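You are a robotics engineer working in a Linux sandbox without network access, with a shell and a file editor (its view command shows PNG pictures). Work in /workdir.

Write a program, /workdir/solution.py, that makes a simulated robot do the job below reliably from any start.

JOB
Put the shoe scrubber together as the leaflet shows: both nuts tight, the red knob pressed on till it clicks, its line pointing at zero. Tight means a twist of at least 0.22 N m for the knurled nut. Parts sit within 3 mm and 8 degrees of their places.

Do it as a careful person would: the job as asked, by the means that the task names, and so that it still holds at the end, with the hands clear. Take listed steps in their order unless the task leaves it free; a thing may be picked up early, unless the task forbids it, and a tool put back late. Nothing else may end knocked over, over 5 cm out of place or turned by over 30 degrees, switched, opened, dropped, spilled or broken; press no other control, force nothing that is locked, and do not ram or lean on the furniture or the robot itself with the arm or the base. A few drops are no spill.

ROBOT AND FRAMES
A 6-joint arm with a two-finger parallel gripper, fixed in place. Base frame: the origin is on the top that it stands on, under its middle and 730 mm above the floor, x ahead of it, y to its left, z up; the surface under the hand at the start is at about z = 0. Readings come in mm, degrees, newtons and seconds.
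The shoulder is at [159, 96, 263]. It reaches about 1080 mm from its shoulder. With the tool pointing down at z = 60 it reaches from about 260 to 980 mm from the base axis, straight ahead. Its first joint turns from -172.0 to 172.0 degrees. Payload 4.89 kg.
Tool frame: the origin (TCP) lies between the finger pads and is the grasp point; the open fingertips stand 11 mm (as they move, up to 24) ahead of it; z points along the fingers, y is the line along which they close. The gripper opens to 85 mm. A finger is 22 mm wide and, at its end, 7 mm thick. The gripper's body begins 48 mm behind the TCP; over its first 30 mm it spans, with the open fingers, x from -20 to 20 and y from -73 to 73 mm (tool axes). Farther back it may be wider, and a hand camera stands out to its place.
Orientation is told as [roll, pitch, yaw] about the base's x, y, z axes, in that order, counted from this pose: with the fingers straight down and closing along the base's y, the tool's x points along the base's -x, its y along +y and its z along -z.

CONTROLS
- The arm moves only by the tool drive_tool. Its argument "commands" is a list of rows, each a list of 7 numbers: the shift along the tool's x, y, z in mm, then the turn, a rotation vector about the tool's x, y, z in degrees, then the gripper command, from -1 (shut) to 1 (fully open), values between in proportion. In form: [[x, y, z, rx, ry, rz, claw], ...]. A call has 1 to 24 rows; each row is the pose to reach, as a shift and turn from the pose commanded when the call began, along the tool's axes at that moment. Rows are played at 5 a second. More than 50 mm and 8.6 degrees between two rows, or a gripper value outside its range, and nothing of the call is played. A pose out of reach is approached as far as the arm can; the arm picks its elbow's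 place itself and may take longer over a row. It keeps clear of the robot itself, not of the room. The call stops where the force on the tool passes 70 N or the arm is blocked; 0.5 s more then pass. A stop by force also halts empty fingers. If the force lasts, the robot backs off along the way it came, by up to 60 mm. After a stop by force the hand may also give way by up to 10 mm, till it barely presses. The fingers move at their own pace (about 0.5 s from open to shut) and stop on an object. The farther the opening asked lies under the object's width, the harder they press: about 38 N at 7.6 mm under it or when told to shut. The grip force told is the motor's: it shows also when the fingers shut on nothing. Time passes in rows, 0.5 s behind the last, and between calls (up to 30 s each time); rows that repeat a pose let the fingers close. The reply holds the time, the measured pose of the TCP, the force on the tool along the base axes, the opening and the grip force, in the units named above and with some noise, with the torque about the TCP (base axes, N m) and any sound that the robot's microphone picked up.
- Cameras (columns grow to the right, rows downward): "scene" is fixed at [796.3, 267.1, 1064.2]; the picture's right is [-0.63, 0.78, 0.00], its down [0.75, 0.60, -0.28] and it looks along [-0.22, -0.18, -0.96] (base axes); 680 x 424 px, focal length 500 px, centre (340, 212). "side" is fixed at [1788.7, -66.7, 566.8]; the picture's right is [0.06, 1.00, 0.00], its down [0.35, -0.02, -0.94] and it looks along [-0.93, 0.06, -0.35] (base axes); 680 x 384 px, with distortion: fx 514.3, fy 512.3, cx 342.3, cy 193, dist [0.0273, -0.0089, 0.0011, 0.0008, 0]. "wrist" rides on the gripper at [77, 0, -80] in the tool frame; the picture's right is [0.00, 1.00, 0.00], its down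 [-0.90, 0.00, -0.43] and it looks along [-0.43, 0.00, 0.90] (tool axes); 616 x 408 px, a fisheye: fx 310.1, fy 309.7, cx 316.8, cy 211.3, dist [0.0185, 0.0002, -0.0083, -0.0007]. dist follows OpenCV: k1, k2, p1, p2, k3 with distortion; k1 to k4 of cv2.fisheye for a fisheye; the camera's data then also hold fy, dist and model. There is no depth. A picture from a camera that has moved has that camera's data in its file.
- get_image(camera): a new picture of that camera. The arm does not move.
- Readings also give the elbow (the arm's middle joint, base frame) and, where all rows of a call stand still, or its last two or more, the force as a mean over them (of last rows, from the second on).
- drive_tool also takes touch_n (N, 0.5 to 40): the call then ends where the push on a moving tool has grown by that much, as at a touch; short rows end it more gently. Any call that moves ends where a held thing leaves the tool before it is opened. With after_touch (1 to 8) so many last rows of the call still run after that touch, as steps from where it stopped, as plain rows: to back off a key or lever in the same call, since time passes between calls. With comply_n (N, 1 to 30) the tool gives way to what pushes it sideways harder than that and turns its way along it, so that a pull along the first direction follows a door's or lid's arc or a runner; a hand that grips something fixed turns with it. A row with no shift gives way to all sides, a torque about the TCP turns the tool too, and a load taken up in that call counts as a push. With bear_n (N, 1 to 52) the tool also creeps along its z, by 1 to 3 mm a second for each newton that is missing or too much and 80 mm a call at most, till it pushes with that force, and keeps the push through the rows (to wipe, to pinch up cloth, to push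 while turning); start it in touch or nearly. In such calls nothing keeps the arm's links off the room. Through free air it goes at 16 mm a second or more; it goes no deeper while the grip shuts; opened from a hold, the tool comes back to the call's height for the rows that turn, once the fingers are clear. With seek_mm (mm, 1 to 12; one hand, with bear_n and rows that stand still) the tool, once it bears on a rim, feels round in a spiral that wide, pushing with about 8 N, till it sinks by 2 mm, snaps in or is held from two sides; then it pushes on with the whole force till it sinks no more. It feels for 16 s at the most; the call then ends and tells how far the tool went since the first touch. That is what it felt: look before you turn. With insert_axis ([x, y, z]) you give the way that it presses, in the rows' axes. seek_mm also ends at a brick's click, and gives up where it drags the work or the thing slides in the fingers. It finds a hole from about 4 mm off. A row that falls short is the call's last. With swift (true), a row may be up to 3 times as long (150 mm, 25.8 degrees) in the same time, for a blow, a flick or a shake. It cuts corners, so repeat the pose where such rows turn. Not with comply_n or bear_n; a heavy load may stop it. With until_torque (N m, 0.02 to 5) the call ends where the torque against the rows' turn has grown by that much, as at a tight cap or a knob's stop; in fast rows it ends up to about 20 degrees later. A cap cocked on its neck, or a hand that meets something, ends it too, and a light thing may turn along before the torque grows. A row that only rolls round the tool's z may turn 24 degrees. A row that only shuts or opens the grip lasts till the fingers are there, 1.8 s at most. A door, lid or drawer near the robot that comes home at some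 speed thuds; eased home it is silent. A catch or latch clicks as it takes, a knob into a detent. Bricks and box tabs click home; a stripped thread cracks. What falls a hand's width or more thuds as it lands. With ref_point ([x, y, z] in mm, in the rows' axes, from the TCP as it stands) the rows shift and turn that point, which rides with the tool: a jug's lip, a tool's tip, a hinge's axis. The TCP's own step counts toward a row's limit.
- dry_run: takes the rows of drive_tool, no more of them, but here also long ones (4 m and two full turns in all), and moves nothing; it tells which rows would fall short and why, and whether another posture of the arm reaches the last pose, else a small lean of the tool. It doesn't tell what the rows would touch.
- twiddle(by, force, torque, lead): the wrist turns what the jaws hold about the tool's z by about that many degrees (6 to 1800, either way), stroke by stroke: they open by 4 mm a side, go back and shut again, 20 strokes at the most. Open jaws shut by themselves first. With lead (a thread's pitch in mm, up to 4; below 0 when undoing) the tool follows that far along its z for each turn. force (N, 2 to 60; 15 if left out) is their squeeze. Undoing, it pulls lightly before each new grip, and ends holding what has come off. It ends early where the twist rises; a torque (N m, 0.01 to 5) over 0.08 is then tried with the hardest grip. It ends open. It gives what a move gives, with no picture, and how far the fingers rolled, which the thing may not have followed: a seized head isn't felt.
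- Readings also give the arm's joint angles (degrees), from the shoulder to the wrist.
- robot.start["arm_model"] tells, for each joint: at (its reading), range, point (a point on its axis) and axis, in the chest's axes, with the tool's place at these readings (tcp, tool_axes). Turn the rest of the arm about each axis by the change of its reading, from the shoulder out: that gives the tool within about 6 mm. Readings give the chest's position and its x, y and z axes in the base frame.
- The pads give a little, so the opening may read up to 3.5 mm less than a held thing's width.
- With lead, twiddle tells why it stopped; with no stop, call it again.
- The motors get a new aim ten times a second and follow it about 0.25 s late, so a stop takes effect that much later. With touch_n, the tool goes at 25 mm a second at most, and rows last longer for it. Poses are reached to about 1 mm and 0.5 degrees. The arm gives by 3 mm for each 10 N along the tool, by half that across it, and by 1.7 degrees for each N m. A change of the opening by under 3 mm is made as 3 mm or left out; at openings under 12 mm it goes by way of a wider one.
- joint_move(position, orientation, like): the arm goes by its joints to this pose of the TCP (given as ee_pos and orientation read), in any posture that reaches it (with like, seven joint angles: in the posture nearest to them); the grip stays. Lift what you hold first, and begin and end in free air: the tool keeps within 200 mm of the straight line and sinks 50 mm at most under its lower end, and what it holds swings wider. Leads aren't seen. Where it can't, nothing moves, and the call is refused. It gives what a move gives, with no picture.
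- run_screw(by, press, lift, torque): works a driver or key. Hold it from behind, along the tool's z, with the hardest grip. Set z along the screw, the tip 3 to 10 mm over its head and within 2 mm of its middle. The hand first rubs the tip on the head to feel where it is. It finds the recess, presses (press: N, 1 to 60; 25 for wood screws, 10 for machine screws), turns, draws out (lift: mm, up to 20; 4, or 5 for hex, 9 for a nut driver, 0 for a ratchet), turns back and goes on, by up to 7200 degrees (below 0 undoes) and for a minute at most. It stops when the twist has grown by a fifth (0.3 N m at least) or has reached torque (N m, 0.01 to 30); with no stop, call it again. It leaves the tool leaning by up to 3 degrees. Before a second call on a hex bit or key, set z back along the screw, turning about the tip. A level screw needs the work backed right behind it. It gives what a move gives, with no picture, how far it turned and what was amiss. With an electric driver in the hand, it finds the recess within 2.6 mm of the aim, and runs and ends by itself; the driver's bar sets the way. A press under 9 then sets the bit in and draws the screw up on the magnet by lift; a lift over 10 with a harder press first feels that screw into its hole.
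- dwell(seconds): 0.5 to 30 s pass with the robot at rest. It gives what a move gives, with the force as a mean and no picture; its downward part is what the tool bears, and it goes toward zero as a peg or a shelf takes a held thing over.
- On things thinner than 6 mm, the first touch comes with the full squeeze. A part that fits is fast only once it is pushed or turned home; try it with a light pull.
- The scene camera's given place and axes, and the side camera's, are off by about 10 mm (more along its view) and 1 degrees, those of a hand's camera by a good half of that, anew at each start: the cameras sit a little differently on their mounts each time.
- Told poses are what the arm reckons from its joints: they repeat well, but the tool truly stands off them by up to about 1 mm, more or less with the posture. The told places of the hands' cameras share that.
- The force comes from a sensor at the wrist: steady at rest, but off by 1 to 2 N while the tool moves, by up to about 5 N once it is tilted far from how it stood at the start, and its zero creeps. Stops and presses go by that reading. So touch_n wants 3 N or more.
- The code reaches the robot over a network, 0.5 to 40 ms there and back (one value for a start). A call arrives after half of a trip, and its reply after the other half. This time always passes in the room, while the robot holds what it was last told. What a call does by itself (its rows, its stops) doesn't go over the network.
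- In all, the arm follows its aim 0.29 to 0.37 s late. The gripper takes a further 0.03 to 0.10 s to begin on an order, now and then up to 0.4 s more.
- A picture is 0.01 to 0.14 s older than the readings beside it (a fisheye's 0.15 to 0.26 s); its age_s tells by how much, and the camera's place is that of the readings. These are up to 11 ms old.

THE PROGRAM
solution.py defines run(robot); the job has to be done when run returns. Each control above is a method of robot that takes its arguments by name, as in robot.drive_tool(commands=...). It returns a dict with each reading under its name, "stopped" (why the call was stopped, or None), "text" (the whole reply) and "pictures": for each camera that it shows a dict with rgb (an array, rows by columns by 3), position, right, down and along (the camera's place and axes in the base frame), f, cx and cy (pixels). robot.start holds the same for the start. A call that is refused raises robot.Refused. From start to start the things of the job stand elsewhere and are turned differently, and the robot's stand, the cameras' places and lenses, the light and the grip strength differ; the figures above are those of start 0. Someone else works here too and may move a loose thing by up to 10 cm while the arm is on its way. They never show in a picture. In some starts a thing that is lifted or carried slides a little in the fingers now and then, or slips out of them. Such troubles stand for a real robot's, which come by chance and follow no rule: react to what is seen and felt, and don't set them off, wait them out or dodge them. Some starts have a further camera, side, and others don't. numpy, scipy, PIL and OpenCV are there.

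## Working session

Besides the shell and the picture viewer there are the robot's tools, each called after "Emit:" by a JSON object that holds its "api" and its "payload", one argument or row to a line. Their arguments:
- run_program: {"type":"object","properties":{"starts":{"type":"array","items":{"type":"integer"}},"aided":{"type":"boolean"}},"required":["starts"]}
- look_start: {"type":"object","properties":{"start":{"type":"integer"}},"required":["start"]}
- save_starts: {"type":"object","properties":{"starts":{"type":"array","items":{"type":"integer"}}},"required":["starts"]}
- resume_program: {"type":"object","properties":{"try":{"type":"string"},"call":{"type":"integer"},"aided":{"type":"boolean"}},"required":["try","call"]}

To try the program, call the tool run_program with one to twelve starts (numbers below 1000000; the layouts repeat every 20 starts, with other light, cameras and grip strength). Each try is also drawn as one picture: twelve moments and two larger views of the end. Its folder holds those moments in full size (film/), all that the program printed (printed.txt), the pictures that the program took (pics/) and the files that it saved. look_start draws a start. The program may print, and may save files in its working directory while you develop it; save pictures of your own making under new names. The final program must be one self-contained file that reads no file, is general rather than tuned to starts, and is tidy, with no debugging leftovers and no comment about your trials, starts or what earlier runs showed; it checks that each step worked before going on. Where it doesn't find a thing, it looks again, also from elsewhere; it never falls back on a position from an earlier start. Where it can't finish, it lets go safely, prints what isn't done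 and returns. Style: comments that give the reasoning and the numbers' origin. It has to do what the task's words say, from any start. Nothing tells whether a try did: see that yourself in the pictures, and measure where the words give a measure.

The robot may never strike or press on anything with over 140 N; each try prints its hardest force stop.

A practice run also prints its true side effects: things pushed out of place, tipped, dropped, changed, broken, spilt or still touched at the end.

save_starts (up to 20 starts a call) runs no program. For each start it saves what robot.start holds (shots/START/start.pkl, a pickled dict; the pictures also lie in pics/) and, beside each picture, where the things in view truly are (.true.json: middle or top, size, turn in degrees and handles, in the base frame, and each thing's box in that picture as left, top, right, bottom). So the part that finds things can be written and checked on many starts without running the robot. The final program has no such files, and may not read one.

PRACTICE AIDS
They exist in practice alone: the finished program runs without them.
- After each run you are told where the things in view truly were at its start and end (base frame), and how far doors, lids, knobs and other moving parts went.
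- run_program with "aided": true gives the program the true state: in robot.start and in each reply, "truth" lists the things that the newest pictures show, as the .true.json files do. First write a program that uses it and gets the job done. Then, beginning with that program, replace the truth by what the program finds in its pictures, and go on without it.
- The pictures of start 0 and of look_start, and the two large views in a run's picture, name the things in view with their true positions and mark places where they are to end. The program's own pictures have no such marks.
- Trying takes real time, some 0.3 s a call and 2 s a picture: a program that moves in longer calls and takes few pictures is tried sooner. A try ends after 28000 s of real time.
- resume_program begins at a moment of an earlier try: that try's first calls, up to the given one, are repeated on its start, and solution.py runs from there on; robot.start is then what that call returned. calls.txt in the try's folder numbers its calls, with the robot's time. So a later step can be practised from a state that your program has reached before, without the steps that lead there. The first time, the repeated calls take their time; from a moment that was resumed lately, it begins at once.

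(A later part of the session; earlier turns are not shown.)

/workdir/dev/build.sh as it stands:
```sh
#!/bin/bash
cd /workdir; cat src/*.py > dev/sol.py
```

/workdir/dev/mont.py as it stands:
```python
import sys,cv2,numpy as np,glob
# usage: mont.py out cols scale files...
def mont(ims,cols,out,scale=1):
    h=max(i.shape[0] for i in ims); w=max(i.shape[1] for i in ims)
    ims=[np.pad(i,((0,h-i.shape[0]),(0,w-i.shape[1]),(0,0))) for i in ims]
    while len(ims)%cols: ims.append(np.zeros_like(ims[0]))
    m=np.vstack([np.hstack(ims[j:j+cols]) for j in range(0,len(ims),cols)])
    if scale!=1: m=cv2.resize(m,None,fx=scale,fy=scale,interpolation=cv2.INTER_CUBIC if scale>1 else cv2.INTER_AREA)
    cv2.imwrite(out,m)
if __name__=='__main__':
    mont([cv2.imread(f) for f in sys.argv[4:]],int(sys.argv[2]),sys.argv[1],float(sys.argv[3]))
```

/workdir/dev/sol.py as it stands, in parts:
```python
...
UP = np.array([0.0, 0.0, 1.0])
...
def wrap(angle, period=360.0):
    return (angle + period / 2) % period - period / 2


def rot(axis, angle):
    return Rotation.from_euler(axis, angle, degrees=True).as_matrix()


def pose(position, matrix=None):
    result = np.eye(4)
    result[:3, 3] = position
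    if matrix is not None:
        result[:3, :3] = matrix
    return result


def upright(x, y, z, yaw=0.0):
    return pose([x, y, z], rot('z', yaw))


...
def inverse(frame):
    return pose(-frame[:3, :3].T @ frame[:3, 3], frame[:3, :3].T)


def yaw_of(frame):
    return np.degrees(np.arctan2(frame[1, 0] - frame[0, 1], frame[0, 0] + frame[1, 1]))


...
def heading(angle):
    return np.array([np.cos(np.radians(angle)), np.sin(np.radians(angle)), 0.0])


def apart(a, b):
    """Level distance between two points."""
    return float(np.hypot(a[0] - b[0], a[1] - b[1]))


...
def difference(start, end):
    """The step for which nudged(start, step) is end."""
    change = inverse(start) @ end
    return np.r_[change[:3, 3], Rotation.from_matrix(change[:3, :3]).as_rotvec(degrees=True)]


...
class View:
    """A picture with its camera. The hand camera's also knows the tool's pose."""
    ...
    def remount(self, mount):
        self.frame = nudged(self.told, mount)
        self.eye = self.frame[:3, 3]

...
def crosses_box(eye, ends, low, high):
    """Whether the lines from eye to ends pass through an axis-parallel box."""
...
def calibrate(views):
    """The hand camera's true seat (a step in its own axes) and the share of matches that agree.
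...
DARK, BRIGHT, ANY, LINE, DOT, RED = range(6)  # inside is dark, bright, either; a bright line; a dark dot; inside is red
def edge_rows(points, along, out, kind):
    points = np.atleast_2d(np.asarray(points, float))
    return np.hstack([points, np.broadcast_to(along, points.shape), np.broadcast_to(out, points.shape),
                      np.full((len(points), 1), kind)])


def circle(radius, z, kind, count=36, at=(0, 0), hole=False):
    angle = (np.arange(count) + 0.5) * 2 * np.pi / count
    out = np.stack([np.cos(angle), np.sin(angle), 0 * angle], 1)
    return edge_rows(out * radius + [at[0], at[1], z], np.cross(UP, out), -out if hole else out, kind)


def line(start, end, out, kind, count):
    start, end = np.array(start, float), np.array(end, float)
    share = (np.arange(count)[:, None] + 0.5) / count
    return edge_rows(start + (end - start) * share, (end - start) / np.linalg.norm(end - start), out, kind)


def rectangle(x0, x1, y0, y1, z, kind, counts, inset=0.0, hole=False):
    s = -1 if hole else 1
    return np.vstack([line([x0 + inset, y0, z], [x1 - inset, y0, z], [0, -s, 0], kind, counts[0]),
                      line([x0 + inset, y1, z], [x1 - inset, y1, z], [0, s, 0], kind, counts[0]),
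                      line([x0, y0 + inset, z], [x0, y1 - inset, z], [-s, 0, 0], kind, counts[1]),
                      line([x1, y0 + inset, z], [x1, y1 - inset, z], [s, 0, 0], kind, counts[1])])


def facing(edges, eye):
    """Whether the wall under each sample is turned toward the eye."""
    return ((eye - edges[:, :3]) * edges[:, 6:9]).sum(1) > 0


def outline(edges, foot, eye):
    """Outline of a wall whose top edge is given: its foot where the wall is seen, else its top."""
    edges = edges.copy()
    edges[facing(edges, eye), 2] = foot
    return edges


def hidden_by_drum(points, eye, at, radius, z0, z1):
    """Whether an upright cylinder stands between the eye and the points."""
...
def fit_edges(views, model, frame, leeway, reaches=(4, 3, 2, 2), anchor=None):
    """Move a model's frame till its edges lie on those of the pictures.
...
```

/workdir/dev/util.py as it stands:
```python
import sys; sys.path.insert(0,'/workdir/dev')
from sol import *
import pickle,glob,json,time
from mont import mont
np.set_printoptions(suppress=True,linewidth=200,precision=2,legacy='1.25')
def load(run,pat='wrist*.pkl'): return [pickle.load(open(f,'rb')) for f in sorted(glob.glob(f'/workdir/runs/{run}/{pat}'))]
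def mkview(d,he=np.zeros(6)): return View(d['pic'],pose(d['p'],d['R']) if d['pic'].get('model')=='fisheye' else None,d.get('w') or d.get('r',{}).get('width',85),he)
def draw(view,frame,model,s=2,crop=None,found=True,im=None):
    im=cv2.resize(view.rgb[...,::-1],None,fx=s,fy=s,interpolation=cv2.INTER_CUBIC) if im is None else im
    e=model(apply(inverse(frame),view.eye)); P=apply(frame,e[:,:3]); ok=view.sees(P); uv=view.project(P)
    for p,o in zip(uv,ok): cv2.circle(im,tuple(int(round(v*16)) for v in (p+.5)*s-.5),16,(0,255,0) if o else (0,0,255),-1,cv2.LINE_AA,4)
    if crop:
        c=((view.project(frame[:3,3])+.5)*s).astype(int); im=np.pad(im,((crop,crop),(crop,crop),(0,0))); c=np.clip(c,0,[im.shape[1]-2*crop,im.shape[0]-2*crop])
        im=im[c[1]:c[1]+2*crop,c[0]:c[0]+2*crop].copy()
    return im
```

View /workdir/tmp/a.png

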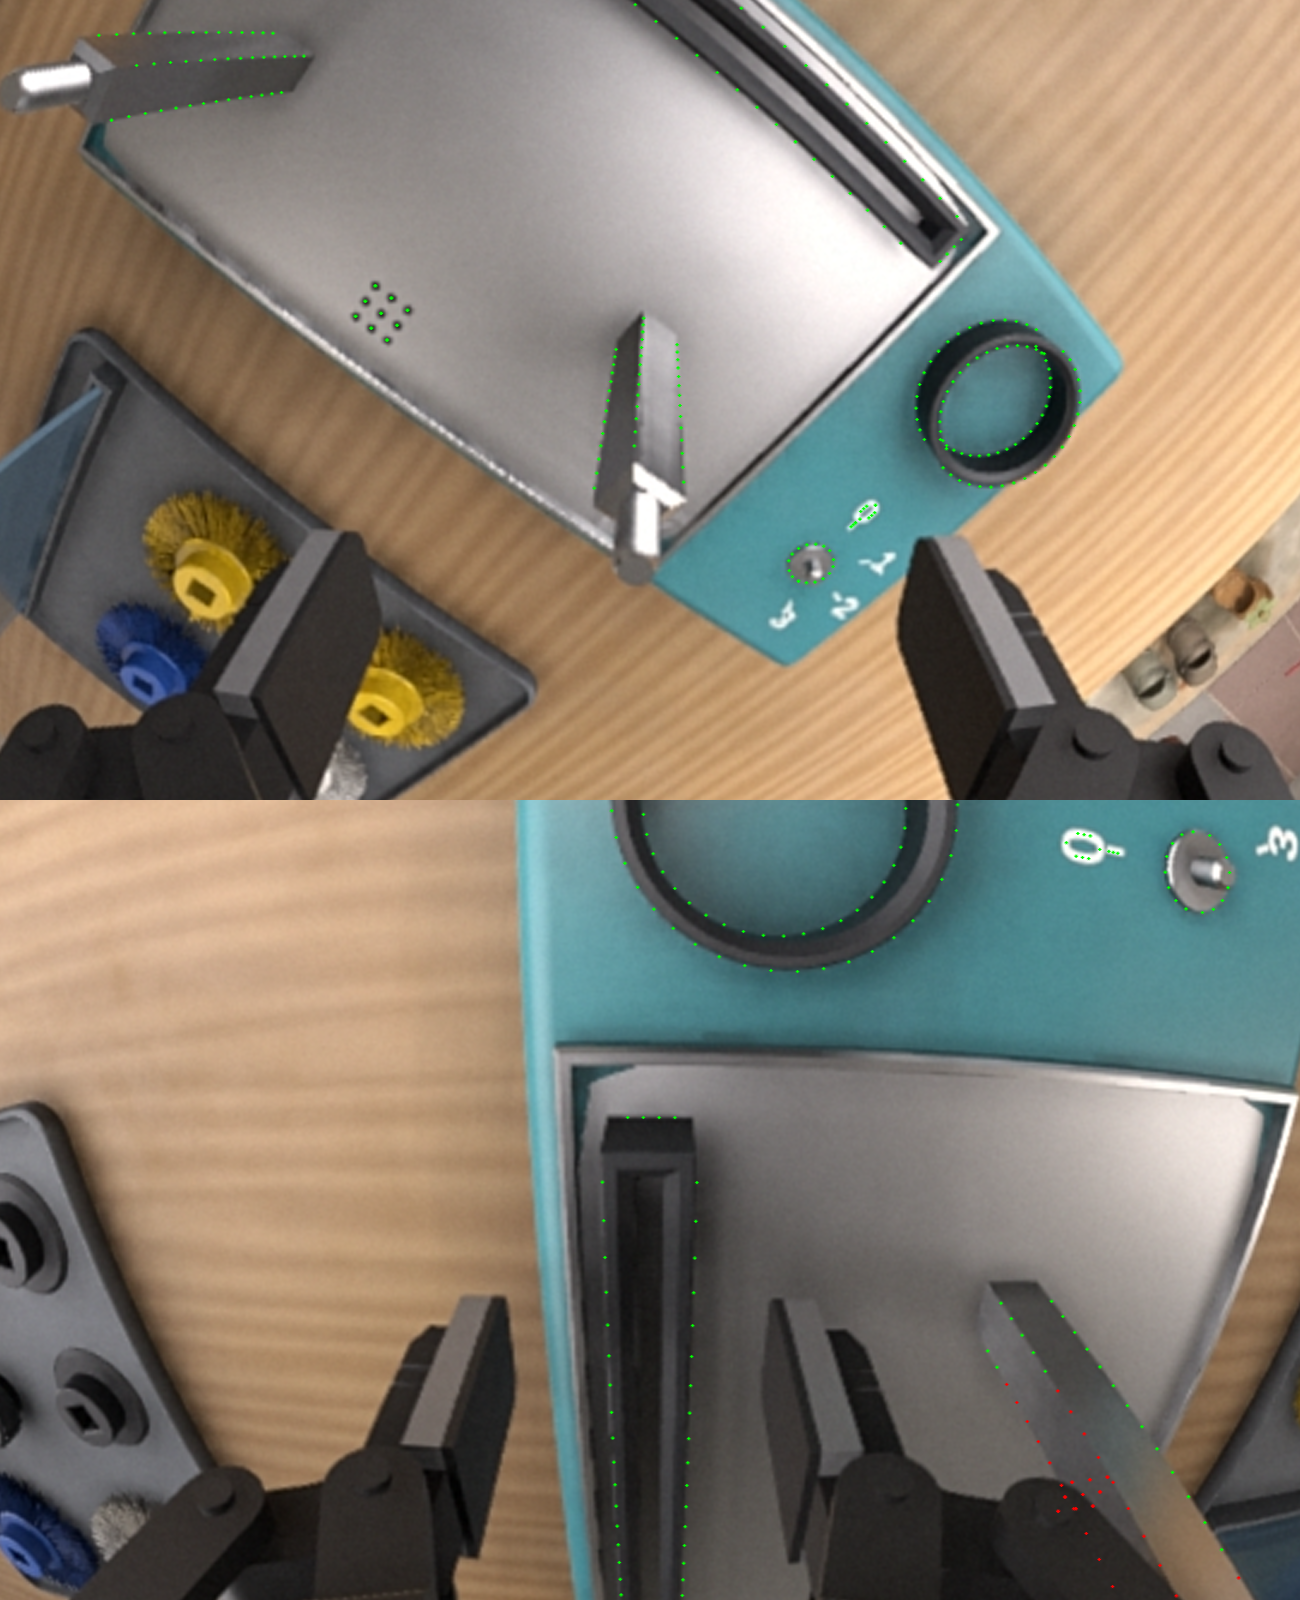

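```bash
cd /workdir
cat > src/d_models.py <<'E'

# ------------------------------------------------------------------ the scrubber's shapes
# Measured on the parts. The base's frame lies on the table under its middle, x toward
# the teal panel, y toward the guard's channel. A part's frame lies in the middle of its top.

PANEL_Z, DECK_Z = 57.5, 58.0
SPINDLES = ((-100.0, -14.0), (30.0, -14.0))
SPINDLE_HALF, SHOULDER_Z, SPINDLE_TOP = 6.0, 148.0, 164.0
RING, RING_TOP = (124.0, 42.0), 70.0
CHANNEL, CHANNEL_TOP = (-35.0, 62.0), 74.0
KNOB_PIN, KNOB_PIN_TOP = (124.0, -40.0), 70.0
HUB, HOLE = 15.0, 6.6  # radius of a collar's or disc's hub; half width of its square hole


def base_edges(eye, stacks=(DECK_Z, DECK_Z), guard=False):
    """Edges of the base that stay in sight when its spindles are stacked to these heights."""
    pin = np.array([*KNOB_PIN, PANEL_Z])
    drain = [[-35.2 + 6 * i, -58 + 6 * j, DECK_Z] for i in (-1, 0, 1) for j in (-1, 0, 1)]
    parts = [outline(circle(25.5, RING_TOP, DARK, 40, RING), PANEL_Z, eye),
             outline(circle(21.3, RING_TOP - 1.5, DARK, 40, RING, hole=True), PANEL_Z, eye),
             outline(rectangle(-140.3, 70.3, 54.5, 69.4, CHANNEL_TOP, DARK, (30, 4), 2), DECK_Z, eye),
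             outline(circle(7.8, 59.0, ANY, 16, KNOB_PIN), PANEL_Z, eye),
             edge_rows(drain, [1, 0, 0], [0, 1, 0], DOT), edge_rows(drain, [0, 1, 0], [1, 0, 0], DOT),
             line(pin + [0, 18.5, 0], pin + [0, 21.5, 0], [1, 0, 0], LINE, 3)]
    for (x, y), top in zip(SPINDLES, stacks):
        for i, j in ((1, 1), (1, -1), (-1, 1), (-1, -1)):
            corner = np.array([x + i * SPINDLE_HALF, y + j * SPINDLE_HALF])
            if top < 130 and ((eye[:2] - corner) * [i, j] > 0).any():
                parts.append(line([*corner, top + 4], [*corner, SHOULDER_Z - 5], [i, -j, 0], ANY, int(140 - top) // 6 + 2))
    edges = np.vstack(parts)
    hidden = np.zeros(len(edges), bool)
    for at, top in zip(SPINDLES, stacks):
        off_spindle = np.linalg.norm(edges[:, :2] - at, axis=1) > 12
        hidden |= off_spindle & hidden_by_drum(edges[:, :3], eye, at, 10, DECK_Z, SPINDLE_TOP + 8)
        if top > DECK_Z:
            hidden |= hidden_by_drum(edges[:, :3], eye, at, 44 if top > 80 else 27, DECK_Z, top - 2)
    if guard:
        hidden |= crosses_box(eye, edges[:, :3], [-137, 58, CHANNEL_TOP], [67, 66, 172])
    return edges[~hidden]


def square_hole(kind):
    return rectangle(-HOLE, HOLE, -HOLE, HOLE, 0, kind, (8, 8), 1.0, hole=True)


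def collar_edges(eye):
    flange = outline(circle(25, -10, DARK, 36), -14, eye)
    return np.vstack([square_hole(ANY), circle(HUB, 0, ANY, 28),
                      flange[~hidden_by_drum(flange[:, :3], eye, (0, 0), HUB + 1, -10, 0)]])


def disc_edges(eye):
    core = circle(22, -12, BRIGHT, 28)
    return np.vstack([square_hole(BRIGHT), circle(HUB, 0, ANY, 28),
                      core[~hidden_by_drum(core[:, :3], eye, (0, 0), HUB + 1, -12, 0)]])


def nut_edges(eye):
    return circle(8, 0, RED, 32)


def knob_edges(eye):
    rim = circle(15, 0, RED, 36)
    rim[facing(rim, eye), 9] = ANY
    return np.vstack([rim[np.hypot(rim[:, 0], rim[:, 1] - 15) > 3], line([0, 4, 0], [0, 14, 0], [1, 0, 0], LINE, 12)])


def cup_edges(eye):
    return np.vstack([circle(21, 0, ANY, 40), circle(18.5, 0, BRIGHT, 40, hole=True)])

E
cat > src/f_arm.py <<'E'

# ------------------------------------------------------------------ the arm

FINGERS_DOWN = np.diag([-1.0, 1.0, -1.0])
# From the robot's arm_model: first axis, shoulder height, upper arm, forearm, the wrist's
# offsets across and along the arm's plane, and the length from the wrist to the TCP.
AXIS = np.array([60.0, 0.0, 0.0])
SHOULDER_HEIGHT, UPPER_ARM, FOREARM, WRIST_ACROSS, WRIST_ALONG, HAND = 263.0, 425.0, 392.0, 133.8, 100.0, 242.0


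def hand_pose(position, yaw, lean=0.0):
    """Fingers down; the camera sits opposite to heading(yaw). A positive lean lowers the camera's side."""
    return pose(position, rot('z', yaw) @ FINGERS_DOWN @ rot('y', -lean))


def posture(tool):
    """First joint, last joint, distance from shoulder to wrist, and the wrist's two ends for a tool pose."""
    wrist = tool[:3, 3] - HAND * tool[:3, 2]
    radius = max(apart(wrist, AXIS), WRIST_ACROSS + 1)
    first = np.degrees(np.arctan2(wrist[1], wrist[0] - AXIS[0]) - np.arcsin(WRIST_ACROSS / radius))
    across = heading(first + 90)
    outward = np.cross(tool[:3, 2], across)
    outward /= np.linalg.norm(outward)
    last = np.degrees(np.arctan2(outward @ tool[:3, 1], -outward @ tool[:3, 0]))
    forearm_end = wrist - WRIST_ALONG * outward - WRIST_ACROSS * across
    return first, last, np.linalg.norm(forearm_end - AXIS - SHOULDER_HEIGHT * UP), wrist, forearm_end


class Arm:
    """The robot's controls, with rows worked out from the measured pose."""

    def __init__(self, robot):
        self.robot = robot
        self.claw = 1.0
        self.mount = np.zeros(6)
        self.read(robot.start)

    def read(self, reply):
        self.reply = reply
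        self.tool = pose(reply['ee_pos'], rot('xyz', reply['orientation']) @ FINGERS_DOWN)
        self.at = self.tool[:3, 3]
        self.opening = reply['width']
        self.force = np.array(reply.get('mean force', reply['force']), float)
        self.stopped = reply['stopped']
        return reply

    def play(self, poses, hold=0, **options):
        rows = [[*map(float, difference(self.tool, p)), self.claw] for p in poses]
        return self.read(self.robot.drive_tool(commands=rows + rows[-1:] * hold, **options))

    def angles(self, tool):
        """Yaw, pitch and roll, the yaw counted so that it never winds past the last joint's ends."""
        angles = Rotation.from_matrix(tool[:3, :3] @ FINGERS_DOWN).as_euler('ZYX', degrees=True)
        first, last = posture(tool)[:2]
        angles[0] = first - last + wrap(angles[0] - first + last)
        return angles

    def path(self, target, step, turn):
        start, end = self.angles(self.tool), self.angles(target)
        count = int(max(np.linalg.norm(target[:3, 3] - self.at) / step, np.linalg.norm(end - start) / turn)) + 1
        return [pose(self.at + (target[:3, 3] - self.at) * share, rot('ZYX', start + (end - start) * share) @ FINGERS_DOWN)
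                for share in np.arange(1, count + 1) / count]

    def move(self, target, step=40.0, turn=7.5, hold=0, **options):
        """Go straight to a pose; false if something stopped the hand."""
        for _ in range(8):
            poses = self.path(target, step, turn)
            last = len(poses) <= 21
            self.play(poses[:21], hold if last else 0, **options)
            if self.stopped or last:
                break
        return not self.stopped

    def settle(self, target, within=0.2):
        """Poses are reached to 1 mm only, but read to 0.1 mm: close the gap."""
        for _ in range(3):
            gap = difference(self.tool, target)
            if np.linalg.norm(gap[:3]) < within and np.linalg.norm(gap[3:]) < 0.2:
                break
            self.move(target, hold=2)

    def set_opening(self, width, rows=3):
        self.claw = float(np.clip(width / 42.5 - 1, -1, 1))
        self.play([self.tool] * rows)

    def look(self):
        picture = self.robot.get_image(camera='wrist')['pictures']['wrist']
        return View(picture, self.tool, self.opening, self.mount)

E
cat > dev/hook.py <<'E'

# ---- development hooks
import pickle as _pk, time as _tm
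_LOG=open('log.txt','w')
def log(*a):
    with np.printoptions(suppress=True,precision=2,linewidth=200,legacy='1.25'): print(*a,file=_LOG,flush=True)
_STD=('stopped','text','time','ee_pos','orientation','force','mean force','wrist_torque','width','finger_force','joint angles','elbow',"joints allow a turn about the tool's z of",'chest position','chest axes','truth','pictures','arm_model')
class Spy:
    def __init__(s,robot): s.r=robot; s.start=robot.start; s.Refused=robot.Refused; s.n=0; s.k=0; s.last=robot.start; s.truth=robot.start.get('truth')
    def __getattr__(s,name):
        def call(**kw):
            r=getattr(s.r,name)(**kw); s.k+=1
            if r.get('truth') and r.get('pictures'): s.truth=r['truth']
            if name=='get_image':
                l=s.last; fn=f"{kw['camera']}{s.n:03d}"; s.n+=1; log(f'  #{s.k} PIC',fn)
                _pk.dump(dict(pic=r['pictures'][kw['camera']],p=np.array(l['ee_pos']),R=rot('xyz',l['orientation'])@FINGERS_DOWN,w=l['width'],truth=r.get('truth')),open(fn+'.pkl','wb'))
            elif name=='dry_run': log(f'  #{s.k} dry',r['text'])
            else:
                s.last=r; o={k:v for k,v in kw.items() if k!='commands'}
                log(f'  #{s.k} {name[:5]}',len(kw.get('commands',[])),o or '','t',r['time'],r['ee_pos'],r['orientation'],'F',r.get('mean force',r['force']),'Tz',r['wrist_torque'][2],'w',r['width'],r['finger_force'],'j6',r['joint angles'][6],('STOP '+r['stopped']) if r['stopped'] else '',{k:v for k,v in r.items() if k not in _STD} or '')
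            return r
        return call
    def true(s,name): return [t for t in s.truth if t['name']==name]
def true_frame(t): return upright(*t['centre'][:2],0 if t['name']=='scrubber base' else t['foot_top_z'][1],t['yaw'])
E
cat > dev/ex2.py <<'E'
def facing_yaw(p): return posture(hand_pose(p,0))[0]
def calib(a,c):
    j=facing_yaw(c+[0,0,250]); V=[]
    a.move(pose([*a.at[:2],340],a.tool[:3,:3]))
    for d,t,u,v,z in((0,0,0,0,300),(-75,0,0,-50,260),(-150,15,0,0,240),(-20,-18,0,0,240),(70,18,0,50,240),(150,0,0,0,260),(60,-10,40,0,220)):
        a.move(hand_pose(c+u*heading(j)+v*heading(j+90)+[0,0,z],j+d,t),hold=3); V.append(a.look())
    a.mount,n=calibrate(V); log('mount',a.mount,n)
    for v in V: v.remount(a.mount)
    return V
def pick(a,name,k,model,leeway,depth,yaw=None,w=56):
    T=true_frame(ALL[name][k]); c=T[:3,3].copy(); j=facing_yaw(c) if yaw is None else yaw
    a.move(pose([*a.at[:2],230],a.tool[:3,:3])); a.claw=w/42.5-1
    a.move(hand_pose([*(c+60*heading(j))[:2],230],j)); a.move(hand_pose(c+60*heading(j)+[0,0,70],j),hold=3); v1=a.look()
    a.move(hand_pose(c+[0,0,45],j),hold=3); v2=a.look()
    F=fit_edges([v1,v2],model,T,leeway,(5,4,3,2)); log(name,'fit',F.at,F.yaw,F.share,'true',T[:3,3],yaw_of(T))
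    G=hand_pose(F.at+[0,0,23.8-depth],j); a.move(G,step=15,hold=1); a.settle(G); a.set_opening(0,5)
    held=inverse(a.tool)@F.frame
    a.move(pose(a.at+[0,0,50],a.tool[:3,:3]),step=15,hold=3); v=a.look()
    H=fit_edges([v],model,a.tool@held,[1,1,.2,.1,.1,leeway[5]]); log('held shift',difference(a.tool@held,H.frame),H.share)
    a.move(pose([*a.at[:2],235],a.tool[:3,:3]))
    return inverse(v.tool)@H.frame
def run(robot):
    global ALL
    robot=Spy(robot); a=Arm(robot); ALL={t['name']:robot.true(t['name']) for t in robot.truth}
    B=true_frame(ALL['scrubber base'][0]); V=calib(a,B[:3,3])
    F=fit_edges(V,base_edges,B,[5,5,3,.01,.01,2],(5,4,3,2)); log('base',F.at,F.yaw,F.share); B=F.frame
    held=pick(a,'seal collar',0,collar_edges,[3,3,2,.01,.01,5],8)
    def tgt(dx,dy,z,dyaw,s=0):
        c=[B@upright(SPINDLES[s][0]+dx,SPINDLES[s][1]+dy,z,dyaw+q)@inverse(held) for q in(0,90,180,270)]
        return min(c,key=lambda t:abs(posture(t)[1]))
    a.move(tgt(0,0,200,0)); a.move(tgt(0,0,184,0),hold=3); a.settle(tgt(0,0,184,0)); v=a.look()
    F=fit_edges([v],base_edges,B,[1,1,.5,.05,.05,.2]); log('base local',difference(B,F.frame),F.share)
    H=fit_edges([v],collar_edges,a.tool@held,[1,1,.2,.1,.1,3]); log('held shift',difference(a.tool@held,H.frame),H.share)
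    for o in((0,0,0),(.6,0,0),(-.6,0,0),(0,.6,0),(0,-.6,0),(1.2,0,0),(-1.2,0,0),(0,1.2,0),(0,-1.2,0),(2,0,0),(0,-2,0),(0,0,4),(0,0,-4),(0,0,8),(0,0,-8),(0,0,15),(3.5,0,0),(0,5,0)):
        t=tgt(o[0],o[1],182,o[2]); a.move(t,hold=2); a.settle(t)
        a.move(tgt(o[0],o[1],140,o[2]),step=3,touch_n=6)
        log('TRY',o,'part',difference(B@upright(*SPINDLES[0],0),a.tool@held)[:3],a.stopped,a.force)
        a.move(pose(a.at*[1,1,0]+[0,0,t[2,3]],a.tool[:3,:3]),step=10,hold=2)
    v=a.look(); H=fit_edges([v],collar_edges,a.tool@held,[1,1,.2,.1,.1,3]); log('held shift',difference(a.tool@held,H.frame),H.share); held=inverse(a.tool)@H.frame
    t=tgt(0,0,182,0); a.move(t,hold=2); a.settle(t)
    a.move(tgt(0,0,95,0),step=4,touch_n=6); log('DEEP',difference(B@upright(*SPINDLES[0],0),a.tool@held)[:3],a.stopped); a.look()
    a.set_opening(50,5); a.look()
    a.move(pose([*a.at[:2],230],a.tool[:3,:3]),hold=2); a.look(); log(robot.true('seal collar'))
E
dev/build.sh; cat dev/sol.py dev/hook.py dev/ex2.py > solution.py
```

```text
(no output)
```

Emit:
{"api": "run_program", "payload": {
  "starts": [4],
  "aided": true
}}

```text
start 4: the program ran to its end; ended at 242 s after 154 calls; force stops 0; side effects: none; picture: runs/006_start4/film.png
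truly, at the start (base frame, mm): scrubber base middle [620.0, 54.0, 82.0], turned 42.0 degrees; seal collar middle [383.0, 225.0, 11.0], turned 148.0 degrees; blue brush disc middle [819.0, -244.0, 17.0], turned 140.0 degrees; yellow brush disc middle [835.0, -97.0, 17.0], turned 120.0 degrees; white brush disc middle [307.0, 165.0, 17.0], turned 158.0 degrees; seal collar middle [433.0, 281.0, 11.0], turned 123.0 degrees; blue brush disc middle [227.0, 235.0, 17.0], turned 123.0 degrees; yellow brush disc middle [754.0, -160.0, 17.0], turned 133.0 degrees; white brush disc middle [900.0, -181.0, 17.0], turned 106.0 degrees; splash guard middle [714.0, -258.0, 59.0], turned 128.0 degrees; soap cup middle [276.0, 320.0, 27.0], turned 138.0 degrees; knurled nut middle [329.0, 273.0, 15.0], turned 138.0 degrees; knurled nut middle [379.0, 329.0, 15.0], turned 138.0 degrees; speed knob middle [457.0, 433.0, 10.0], turned -171.0 degrees; dark brush tray middle [803.0, -190.0, 9.0], turned 128.0 degrees; shoe scrubber leaflet middle [344.0, -194.0, 133.0], turned 125.0 degrees
truly, at the end (base frame, mm): scrubber base middle [620.0, 54.0, 82.0], turned 42.0 degrees; seal collar middle [555.0, -23.0, 65.0], turned 132.0 degrees; blue brush disc middle [819.0, -244.0, 17.0], turned 140.0 degrees; yellow brush disc middle [835.0, -97.0, 17.0], turned 120.0 degrees; white brush disc middle [307.0, 165.0, 17.0], turned 158.0 degrees; seal collar middle [433.0, 281.0, 11.0], turned 123.0 degrees; blue brush disc middle [227.0, 235.0, 17.0], turned 123.0 degrees; yellow brush disc middle [754.0, -160.0, 17.0], turned 133.0 degrees; white brush disc middle [900.0, -181.0, 17.0], turned 106.0 degrees; splash guard middle [714.0, -258.0, 59.0], turned 128.0 degrees; soap cup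 middle [276.0, 320.0, 27.0], turned 138.0 degrees; knurled nut middle [329.0, 273.0, 15.0], turned 138.0 degrees; knurled nut middle [379.0, 329.0, 15.0], turned 138.0 degrees; speed knob middle [457.0, 433.0, 10.0], turned -171.0 degrees; shoe scrubber leaflet middle [344.0, -194.0, 133.0], turned 125.0 degrees; dark brush tray middle [803.0, -190.0, 9.0], turned 128.0 degrees
```

```bash
cd /workdir; d=$(ls -d runs/*_start4 | tail -1); grep -v '^  #' $d/log.txt | cut -c1-330; grep -A9 'base local' $d/log.txt | cut -c1-200; tail -9 $d/log.txt | cut -c1-260
```

```text
mount [ 3.35  2.19  3.52 -0.47  0.29 -0.54] 1455
base [620.67  53.15  -0.07] 42.18132280028205 0.8573985680190931
seal collar fit [383.32 225.13  16.6 ] 147.77582294951765 0.6302083333333334 true [383. 225.  18.] 148.0
held shift [ 0.14 -0.86 -0.02 -0.    0.    1.89] 0.7936507936507936
base local [-0.26  0.46  0.04 -0.    0.   -0.1 ] 0.8486486486486486
held shift [ 0.18 -0.14 -0.04 -0.    0.01  0.4 ] 0.7936507936507936
TRY (0, 0, 0) part [  0.56  -0.23 155.36] stopped in row 12: the force on the tool changed by as much as was asked; the commanded pose now lies on the row's line, as far along as the tool got [-0.6  0.4  0.4]
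TRY (0.6, 0, 0) part [  0.9    0.21 154.85] stopped in row 12: the force on the tool changed by as much as was asked; the commanded pose now lies on the row's line, as far along as the tool got [-0.7  0.9 -0.7]
TRY (-0.6, 0, 0) part [ -0.35  -0.34 155.76] stopped in row 12: the force on the tool changed by as much as was asked; the commanded pose now lies on the row's line, as far along as the tool got [-0.2  0.2  0.8]
TRY (0, 0.6, 0) part [  0.31   0.63 140.15] None [-0.3 -0.5  0. ]
TRY (0, -0.6, 0) part [  0.6   -0.23 155.66] stopped in row 12: the force on the tool changed by as much as was asked; the commanded pose now lies on the row's line, as far along as the tool got [-0.4  0.3  0.4]
TRY (1.2, 0, 0) part [  0.88  -0.04 154.95] stopped in row 12: the force on the tool changed by as much as was asked; the commanded pose now lies on the row's line, as far along as the tool got [-0.7  0.6  0.2]
TRY (-1.2, 0, 0) part [ -0.4   -0.2  155.65] stopped in row 12: the force on the tool changed by as much as was asked; the commanded pose now lies on the row's line, as far along as the tool got [1.  0.4 0.2]
TRY (0, 1.2, 0) part [  0.38   0.73 139.75] None [-0.1 -0.1  0. ]
TRY (0, -1.2, 0) part [ -0.22  -0.98 156.05] stopped in row 11: the force on the tool changed by as much as was asked; the commanded pose now lies on the row's line, as far along as the tool got [-0.8  0.4  0. ]
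TRY (2, 0, 0) part [  1.51  -0.44 155.35] stopped in row 12: the force on the tool changed by as much as was asked; the commanded pose now lies on the row's line, as far along as the tool got [-0.3 -0.5  0.4]
TRY (0, -2, 0) part [  0.22  -1.52 156.55] stopped in row 11: the force on the tool changed by as much as was asked; the commanded pose now lies on the row's line, as far along as the tool got [-0.7  0.6  0.6]
TRY (0, 0, 4) part [  0.22  -0.04 155.06] stopped in row 11: the force on the tool changed by as much as was asked; the commanded pose now lies on the row's line, as far along as the tool got [-0.7  0.4  0.5]
TRY (0, 0, -4) part [  0.74   0.26 155.06] stopped in row 12: the force on the tool changed by as much as was asked; the commanded pose now lies on the row's line, as far along as the tool got [-0.6 -0.4  0.5]
TRY (0, 0, 8) part [  0.42  -0.21 155.26] stopped in row 12: the force on the tool changed by as much as was asked; the commanded pose now lies on the row's line, as far along as the tool got [-0.3  0.   0.3]
TRY (0, 0, -8) part [  0.5   -0.31 155.55] stopped in row 12: the force on the tool changed by as much as was asked; the commanded pose now lies on the row's line, as far along as the tool got [0.  1.  0.6]
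TRY (0, 0, 15) part [  0.64   0.3  155.96] stopped in row 11: the force on the tool changed by as much as was asked; the commanded pose now lies on the row's line, as far along as the tool got [ 0.  -0.1  1. ]
TRY (3.5, 0, 0) part [  2.32  -0.17 155.75] stopped in row 11: the force on the tool changed by as much as was asked; the commanded pose now lies on the row's line, as far along as the tool got [-1.  -1.1  0.4]
TRY (0, 5, 0) part [  0.74   4.63 175.65] stopped in row 5: the force on the tool changed by as much as was asked; the commanded pose now lies on the row's line, as far along as the tool got [-0.1 -0.9 -0.1]
held shift [-0.5  -0.39 -0.03  0.   -0.01 -0.2 ] 0.7741935483870968
DEEP [  0.88  -0.25 154.42] stopped in row 9: the force on the tool changed by as much as was asked; the commanded pose now lies on the row's line, as far along as the tool got
[{'name': 'seal collar', 'centre': [555.0, -23.0, 65.0], 'size': [50.0, 50.0, 14.0], 'yaw': 132.0, 'tilt': 0, 'foot_top_z': [58.0, 72.0]}, {'name': 'seal collar', 'centre': [433.0, 281.0, 11.0], 'size': [50.0, 50.0, 14.0], 'yaw': 123.0, 'tilt': 0, 'foot_top_z': [4.0, 18.0]}]
base local [-0.26  0.46  0.04 -0.    0.   -0.1 ] 0.8486486486486486
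held shift [ 0.18 -0.14 -0.04 -0.    0.01  0.4 ] 0.7936507936507936
  #36 drive 3  t 56.6 [555.3, -24.4, 197.6] [-0.3, 0.1, -2.9] F [-0.37, -0.16, 0.25] Tz 0.03 w 30.1 46.5 j6 -15.4  
  #37 drive 3  t 57.9 [555.2, -24.4, 198.8] [0.4, -0.1, -2.9] F [-0.38, -0.05, 0.06] Tz 0.0 w 30.1 46.6 j6 -15.7  
  #38 drive 3  t 59.2 [555.3, -24.3, 197.8] [-0.3, 0.1, -2.9] F [-0.24, -0.33, -0.07] Tz -0.01 w 30.1 46.9 j6 -15.4  
  #39 drive 3  t 60.4 [555.3, -24.4, 197.7] [-0.3, 0.1, -2.4] F [-0.43, -0.13, -0.03] Tz -0.01 w 30.1 47.1 j6 -15.9  
  #40 drive 14 {'touch_n': 6} t 63.3 [555.9, -24.2, 171.5] [-0.1, -0.1, -2.8] F [-0.6, 0.4, 0.4] Tz 0.01 w 30.1 46.8 j6 -15.6 STOP stopped in row 12: the force on the tool changed by as much as was as
TRY (0, 0, 0) part [  0.56  -0.23 155.36] stopped in row 12: the force on the tool changed by as much as was asked; the commanded pose now lies on the row's line, as far along as the tool got [-0.6  0
  #41 drive 5  t 65.0 [555.9, -24.3, 198.3] [-0.1, -0.2, -2.9] F [-0.68, 0.03, -0.01] Tz 0.0 w 30.1 47.2 j6 -15.6  
  #42 drive 3  t 66.2 [555.9, -24.3, 198.3] [-0.1, -0.2, -2.9] F [-0.72, 0.03, -0.12] Tz 0.0 w 30.1 46.2 j6 -15.6  
  #148 drive 3  t 236.0 [554.6, -25.2, 198.0] [-0.3, 0.0, -2.5] F [-0.58, -0.5, -0.11] Tz -0.02 w 30.1 46.7 j6 -15.9  
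  #149 drive 21 {'touch_n': 6} t 238.4 [555.5, -23.9, 170.6] [-0.1, -0.2, -2.4] F [-0.7, 1.4, -1.2] Tz 0.03 w 30.1 46.9 j6 -16.0 STOP stopped in row 9: the force on the tool changed by as much as was asked; the commanded pose now lies on the row's line, as far
DEEP [  0.88  -0.25 154.42] stopped in row 9: the force on the tool changed by as much as was asked; the commanded pose now lies on the row's line, as far along as the tool got
  #150 PIC wrist012
  #151 drive 5  t 240.4 [554.4, -24.3, 171.7] [-0.1, -0.2, -2.4] F [-0.42, -0.06, -0.62] Tz 0.0 w 49.6 0.1 j6 -16.1  
  #152 PIC wrist013
  #153 drive 4  t 241.9 [554.6, -24.4, 229.7] [-0.1, -0.2, -2.4] F [-0.84, -0.22, 0.0] Tz -0.01 w 49.6 0.0 j6 -16.1  
  #154 PIC wrist014
[{'name': 'seal collar', 'centre': [555.0, -23.0, 65.0], 'size': [50.0, 50.0, 14.0], 'yaw': 132.0, 'tilt': 0, 'foot_top_z': [58.0, 72.0]}, {'name': 'seal collar', 'centre': [433.0, 281.0, 11.0], 'size': [50.0, 50.0, 14.0], 'yaw': 123.0, 'tilt': 0, 'foot_top_z'
```

```bash
cd /workdir; d=runs/006_start4; sed -n '22,75p' $d/log.txt | cut -c1-118 | grep -v TRY | sed 's/drive//'; python3 - <<'E'
import sys; sys.path.insert(0,'dev')
from util import *
D=load('006_start4')
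mont([D[i]['pic']['rgb'][100:408,130:500,::-1] for i in (8,9,10,12,13,14)],3,'tmp/a.png',1.35)
E
```

```text
  #20  5  t 35.2 [383.3, 225.0, 63.4] [-0.2, 0.0, 14.8] F [0.04, -0.48, -0.05] Tz 0.01 w 56.1 0.1 j6 0.3  
  #21 PIC wrist008
seal collar fit [383.32 225.13  16.6 ] 147.77582294951765 0.6302083333333334 true [383. 225.  18.] 148.0
  #22  4  t 36.7 [383.5, 225.1, 32.2] [-0.2, 0.0, 15.3] F [0.3, 0.2, 0.4] Tz 0.01 w 56.1 0.0 j6 -0.2  
  #23  3  t 38.0 [383.5, 225.0, 32.3] [0.3, 0.1, 14.8] F [0.1, -0.08, -0.11] Tz 0.01 w 56.1 0.1 j6 0.0  
  #24  3  t 39.2 [383.4, 225.0, 32.2] [-0.1, 0.0, 15.2] F [-0.1, -0.3, -0.36] Tz 0.02 w 56.1 0.0 j6 -0.2  
  #25  3  t 40.5 [383.1, 225.6, 32.8] [-0.1, 0.0, 14.7] F [-0.11, -0.45, -0.26] Tz 0.01 w 56.1 0.0 j6 0.5  
  #26  5  t 42.4 [383.1, 225.7, 32.8] [-0.1, 0.0, 14.7] F [-0.07, -0.4, -0.11] Tz 0.0 w 30.1 46.7 j6 0.5  
  #27  7  t 44.5 [382.5, 225.8, 82.6] [-0.1, 0.0, 14.7] F [-0.36, -0.03, -0.34] Tz 0.0 w 30.1 46.8 j6 0.5  
  #28 PIC wrist009
held shift [ 0.14 -0.86 -0.02 -0.    0.    1.89] 0.7936507936507936
  #29  4  t 46.0 [382.8, 225.0, 235.3] [-0.1, 0.0, 14.7] F [-0.1, 0.0, -0.6] Tz 0.0 w 30.1 47.1 j6 0.3  
  #30  8  t 49.1 [555.8, -22.9, 215.0] [0.0, 0.2, -2.5] F [0.1, 0.1, -0.2] Tz -0.01 w 30.1 46.4 j6 -15.8  
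  #31  4  t 51.5 [555.8, -25.2, 200.1] [-0.1, -0.3, -2.9] F [-0.37, -0.43, 0.33] Tz 0.02 w 30.1 46.7 j6 -15.7  
  #32  3  t 52.7 [555.4, -24.2, 199.9] [-0.3, 0.1, -2.9] F [-0.6, -0.02, 0.17] Tz 0.01 w 30.1 46.8 j6 -15.4  
  #33  3  t 54.0 [555.5, -24.3, 199.8] [0.1, 0.4, -2.9] F [-0.41, -0.11, 0.06] Tz 0.01 w 30.1 46.3 j6 -15.6  
  #34  3  t 55.3 [555.2, -24.6, 201.0] [-0.1, -0.3, -2.4] F [-0.21, -0.33, -0.18] Tz 0.01 w 30.1 47.1 j6 -16.1  
  #35 PIC wrist010
base local [-0.26  0.46  0.04 -0.    0.   -0.1 ] 0.8486486486486486
held shift [ 0.18 -0.14 -0.04 -0.    0.01  0.4 ] 0.7936507936507936
  #36  3  t 56.6 [555.3, -24.4, 197.6] [-0.3, 0.1, -2.9] F [-0.37, -0.16, 0.25] Tz 0.03 w 30.1 46.5 j6 -15.4  
  #37  3  t 57.9 [555.2, -24.4, 198.8] [0.4, -0.1, -2.9] F [-0.38, -0.05, 0.06] Tz 0.0 w 30.1 46.6 j6 -15.7  
  #38  3  t 59.2 [555.3, -24.3, 197.8] [-0.3, 0.1, -2.9] F [-0.24, -0.33, -0.07] Tz -0.01 w 30.1 46.9 j6 -15.4  
  #39  3  t 60.4 [555.3, -24.4, 197.7] [-0.3, 0.1, -2.4] F [-0.43, -0.13, -0.03] Tz -0.01 w 30.1 47.1 j6 -15.9  
  #40  14 {'touch_n': 6} t 63.3 [555.9, -24.2, 171.5] [-0.1, -0.1, -2.8] F [-0.6, 0.4, 0.4] Tz 0.01 w 30.1 46.8 j
  #41  5  t 65.0 [555.9, -24.3, 198.3] [-0.1, -0.2, -2.9] F [-0.68, 0.03, -0.01] Tz 0.0 w 30.1 47.2 j6 -15.6  
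  #42  3  t 66.2 [555.9, -24.3, 198.3] [-0.1, -0.2, -2.9] F [-0.72, 0.03, -0.12] Tz 0.0 w 30.1 46.2 j6 -15.6  
  #43  3  t 67.5 [556.0, -24.4, 198.2] [0.1, 0.5, -2.9] F [-0.4, -0.26, -0.21] Tz 0.0 w 30.1 46.7 j6 -15.6  
  #44  3  t 68.8 [555.4, -23.5, 198.1] [-0.1, -0.2, -2.4] F [-0.12, -0.26, -0.13] Tz 0.02 w 30.1 46.6 j6 -16.0  
  #45  3  t 70.0 [555.8, -24.2, 198.2] [-0.1, -0.2, -2.9] F [-0.18, -0.18, -0.15] Tz 0.02 w 30.1 46.8 j6 -15.6  
  #46  15 {'touch_n': 6} t 73.0 [556.0, -23.6, 171.0] [-0.3, 0.4, -2.8] F [-0.7, 0.9, -0.7] Tz 0.02 w 30.1 46.8 j
  #47  5  t 74.7 [555.7, -23.6, 198.8] [-0.4, 0.3, -2.9] F [-0.19, -0.34, -0.21] Tz -0.01 w 30.1 47.0 j6 -15.3  
  #48  3  t 75.9 [555.2, -25.1, 197.9] [-0.1, -0.1, -2.9] F [-0.4, -0.42, -0.26] Tz 0.01 w 30.1 46.6 j6 -15.7  
  #49  3  t 77.2 [555.0, -24.4, 197.6] [-0.1, -0.1, -2.9] F [-0.22, -0.54, -0.25] Tz 0.0 w 30.1 46.1 j6 -15.6  
  #50  3  t 78.5 [554.9, -24.5, 198.5] [-0.1, -0.1, -2.4] F [-0.26, -0.42, -0.09] Tz 0.0 w 30.1 46.6 j6 -16.1  
  #51  3  t 79.7 [554.4, -25.4, 198.5] [0.3, 0.1, -2.9] F [-0.56, -0.16, -0.27] Tz 0.0 w 30.1 46.8 j6 -15.9  
  #52  15 {'touch_n': 6} t 82.7 [555.3, -24.9, 171.9] [-0.1, -0.1, -2.9] F [-0.2, 0.2, 0.8] Tz 0.02 w 30.1 46.8 j
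  #53  5  t 84.3 [554.9, -25.0, 198.2] [-0.4, 0.3, -2.9] F [-0.35, -0.01, -0.4] Tz -0.01 w 30.1 46.4 j6 -15.5  
  #54  3  t 85.6 [555.3, -23.9, 198.0] [-0.1, -0.1, -2.9] F [-0.34, 0.13, -0.3] Tz -0.01 w 30.1 47.0 j6 -15.5  
  #55  3  t 86.9 [554.4, -24.0, 197.9] [-0.1, -0.1, -2.4] F [-0.46, 0.04, -0.13] Tz -0.01 w 30.1 46.8 j6 -16.1  
  #56  3  t 88.1 [555.4, -23.6, 198.0] [-0.1, -0.1, -2.9] F [-0.48, -0.25, -0.15] Tz 0.01 w 30.1 47.0 j6 -15.5  
  #57  3  t 89.4 [554.7, -24.0, 198.5] [-0.1, -0.1, -2.9] F [-0.38, -0.23, -0.22] Tz 0.01 w 30.1 46.7 j6 -15.6  
  #58  15 {'touch_n': 6} t 93.1 [555.3, -23.8, 156.3] [0.1, 0.5, -2.9] F [-0.3, -0.5, 0.0] Tz 0.01 w 30.1 47.0 j6
  #59  7  t 95.1 [554.9, -23.5, 198.0] [0.1, 0.5, -2.9] F [-0.24, -0.08, -0.08] Tz -0.02 w 30.1 46.5 j6 -15.6  
  #60  3  t 96.4 [555.8, -25.5, 197.7] [-0.1, -0.2, -2.4] F [0.02, -0.15, -0.37] Tz -0.01 w 30.1 46.6 j6 -16.2  
  #61  3  t 97.7 [555.8, -25.1, 198.6] [0.0, -0.2, -2.9] F [-0.08, 0.13, -0.4] Tz -0.02 w 30.1 47.3 j6 -15.7  
  #62  3  t 98.9 [555.2, -24.4, 197.6] [-0.3, 0.2, -2.9] F [-0.39, -0.11, -0.5] Tz -0.02 w 30.1 46.5 j6 -15.5  
  #63  3  t 100.2 [556.4, -25.1, 198.4] [-0.3, 0.2, -2.9] F [-0.36, -0.5, -0.21] Tz -0.01 w 30.1 46.7 j6 -15.5  
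  #64  15 {'touch_n': 6} t 103.2 [555.9, -24.2, 171.8] [0.0, -0.2, -2.9] F [-0.4, 0.3, 0.4] Tz 0.0 w 30.1 46.3 j6
```

View /workdir/tmp/a.png

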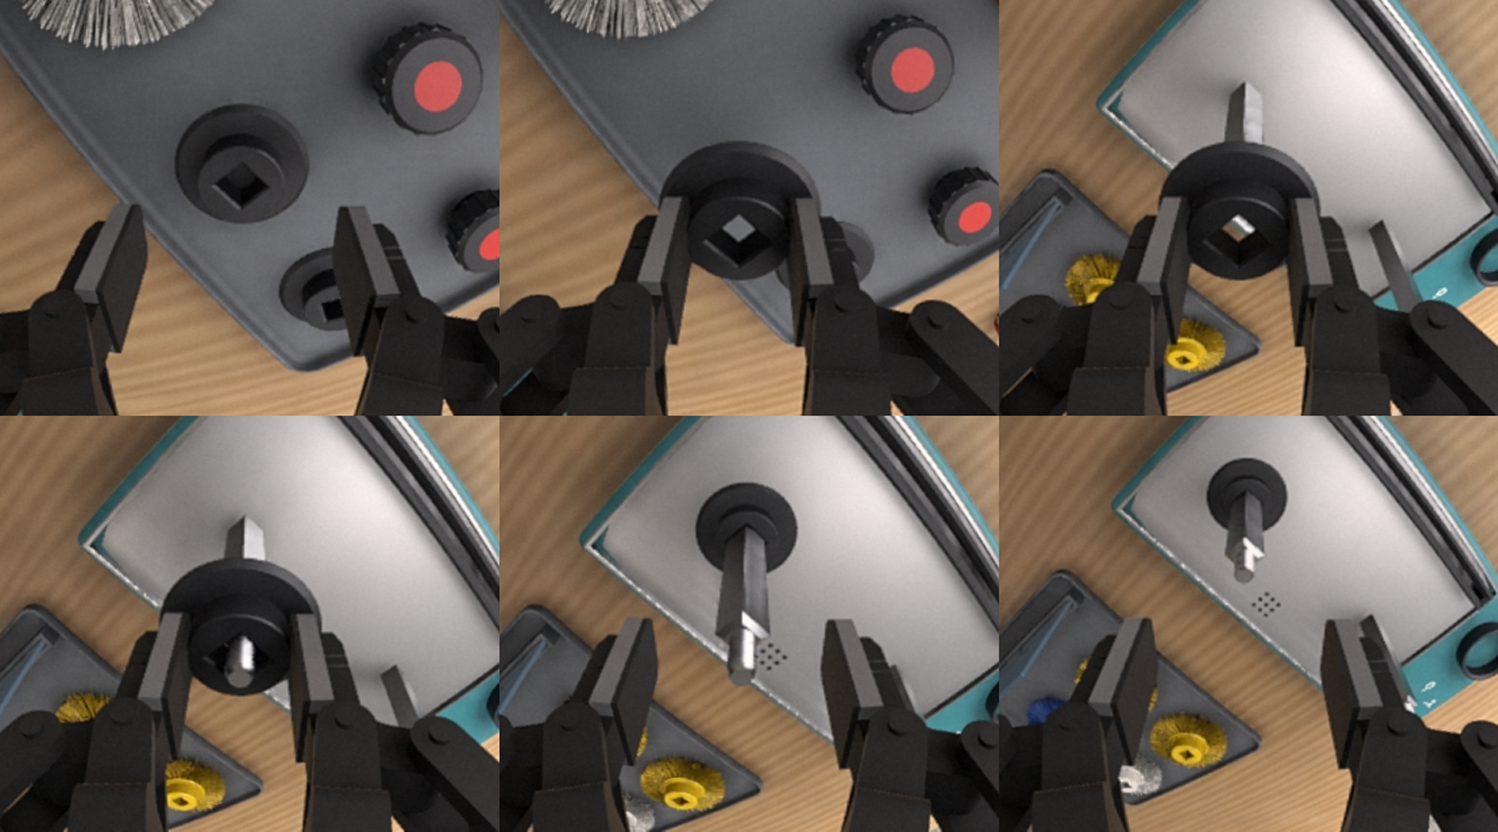

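```bash
cd /workdir; cat > dev/ex3.py <<'E'
def run(robot):
    r=robot.drive_tool(commands=[[20,10,-10,0,0,3,1]]*3)
    for ax,st,n in((0,.2,12),(0,-.2,8),(1,.2,10),(2,.2,10),(2,-.2,6),(3,.1,10),(4,.1,8),(5,.1,10),(5,-.1,6)):
        o=[]
        for i in range(n):
            row=[0.]*6+[1]; row[ax]=st
            r=robot.drive_tool(commands=[row]*2); o.append(' '.join('%.1f'%v for v in r['ee_pos']+r['orientation']))
        log(ax,st,' | '.join(o))
E
cat dev/sol.py dev/hook.py dev/ex3.py > solution.py
```

```text
(no output)
```

Emit:
{"api": "run_program", "payload": {
  "starts": [4],
  "aided": true
}}

```text
start 4: the program ran to its end; ended at 88 s after 81 calls; force stops 0; side effects: none; picture: runs/007_start4/film.png
truly, at the start (base frame, mm): scrubber base middle [620.0, 54.0, 82.0], turned 42.0 degrees; seal collar middle [383.0, 225.0, 11.0], turned 148.0 degrees; blue brush disc middle [819.0, -244.0, 17.0], turned 140.0 degrees; yellow brush disc middle [835.0, -97.0, 17.0], turned 120.0 degrees; white brush disc middle [307.0, 165.0, 17.0], turned 158.0 degrees; seal collar middle [433.0, 281.0, 11.0], turned 123.0 degrees; blue brush disc middle [227.0, 235.0, 17.0], turned 123.0 degrees; yellow brush disc middle [754.0, -160.0, 17.0], turned 133.0 degrees; white brush disc middle [900.0, -181.0, 17.0], turned 106.0 degrees; splash guard middle [714.0, -258.0, 59.0], turned 128.0 degrees; soap cup middle [276.0, 320.0, 27.0], turned 138.0 degrees; knurled nut middle [329.0, 273.0, 15.0], turned 138.0 degrees; knurled nut middle [379.0, 329.0, 15.0], turned 138.0 degrees; speed knob middle [457.0, 433.0, 10.0], turned -171.0 degrees; dark brush tray middle [803.0, -190.0, 9.0], turned 128.0 degrees; shoe scrubber leaflet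 middle [344.0, -194.0, 133.0], turned 125.0 degrees
truly, at the end (base frame, mm): scrubber base middle [620.0, 54.0, 82.0], turned 42.0 degrees; seal collar middle [383.0, 225.0, 11.0], turned 148.0 degrees; blue brush disc middle [819.0, -244.0, 17.0], turned 140.0 degrees; yellow brush disc middle [835.0, -97.0, 17.0], turned 120.0 degrees; white brush disc middle [307.0, 165.0, 17.0], turned 158.0 degrees; seal collar middle [433.0, 281.0, 11.0], turned 123.0 degrees; blue brush disc middle [227.0, 235.0, 17.0], turned 123.0 degrees; yellow brush disc middle [754.0, -160.0, 17.0], turned 133.0 degrees; white brush disc middle [900.0, -181.0, 17.0], turned 106.0 degrees; splash guard middle [714.0, -258.0, 59.0], turned 128.0 degrees; soap cup middle [276.0, 320.0, 27.0], turned 138.0 degrees; knurled nut middle [329.0, 273.0, 15.0], turned 138.0 degrees; knurled nut middle [379.0, 329.0, 15.0], turned 138.0 degrees; speed knob middle [457.0, 433.0, 10.0], turned -171.0 degrees; dark brush tray middle [803.0, -190.0, 9.0], turned 128.0 degrees; shoe scrubber leaflet middle [344.0, -194.0, 133.0], turned 125.0 degrees
```

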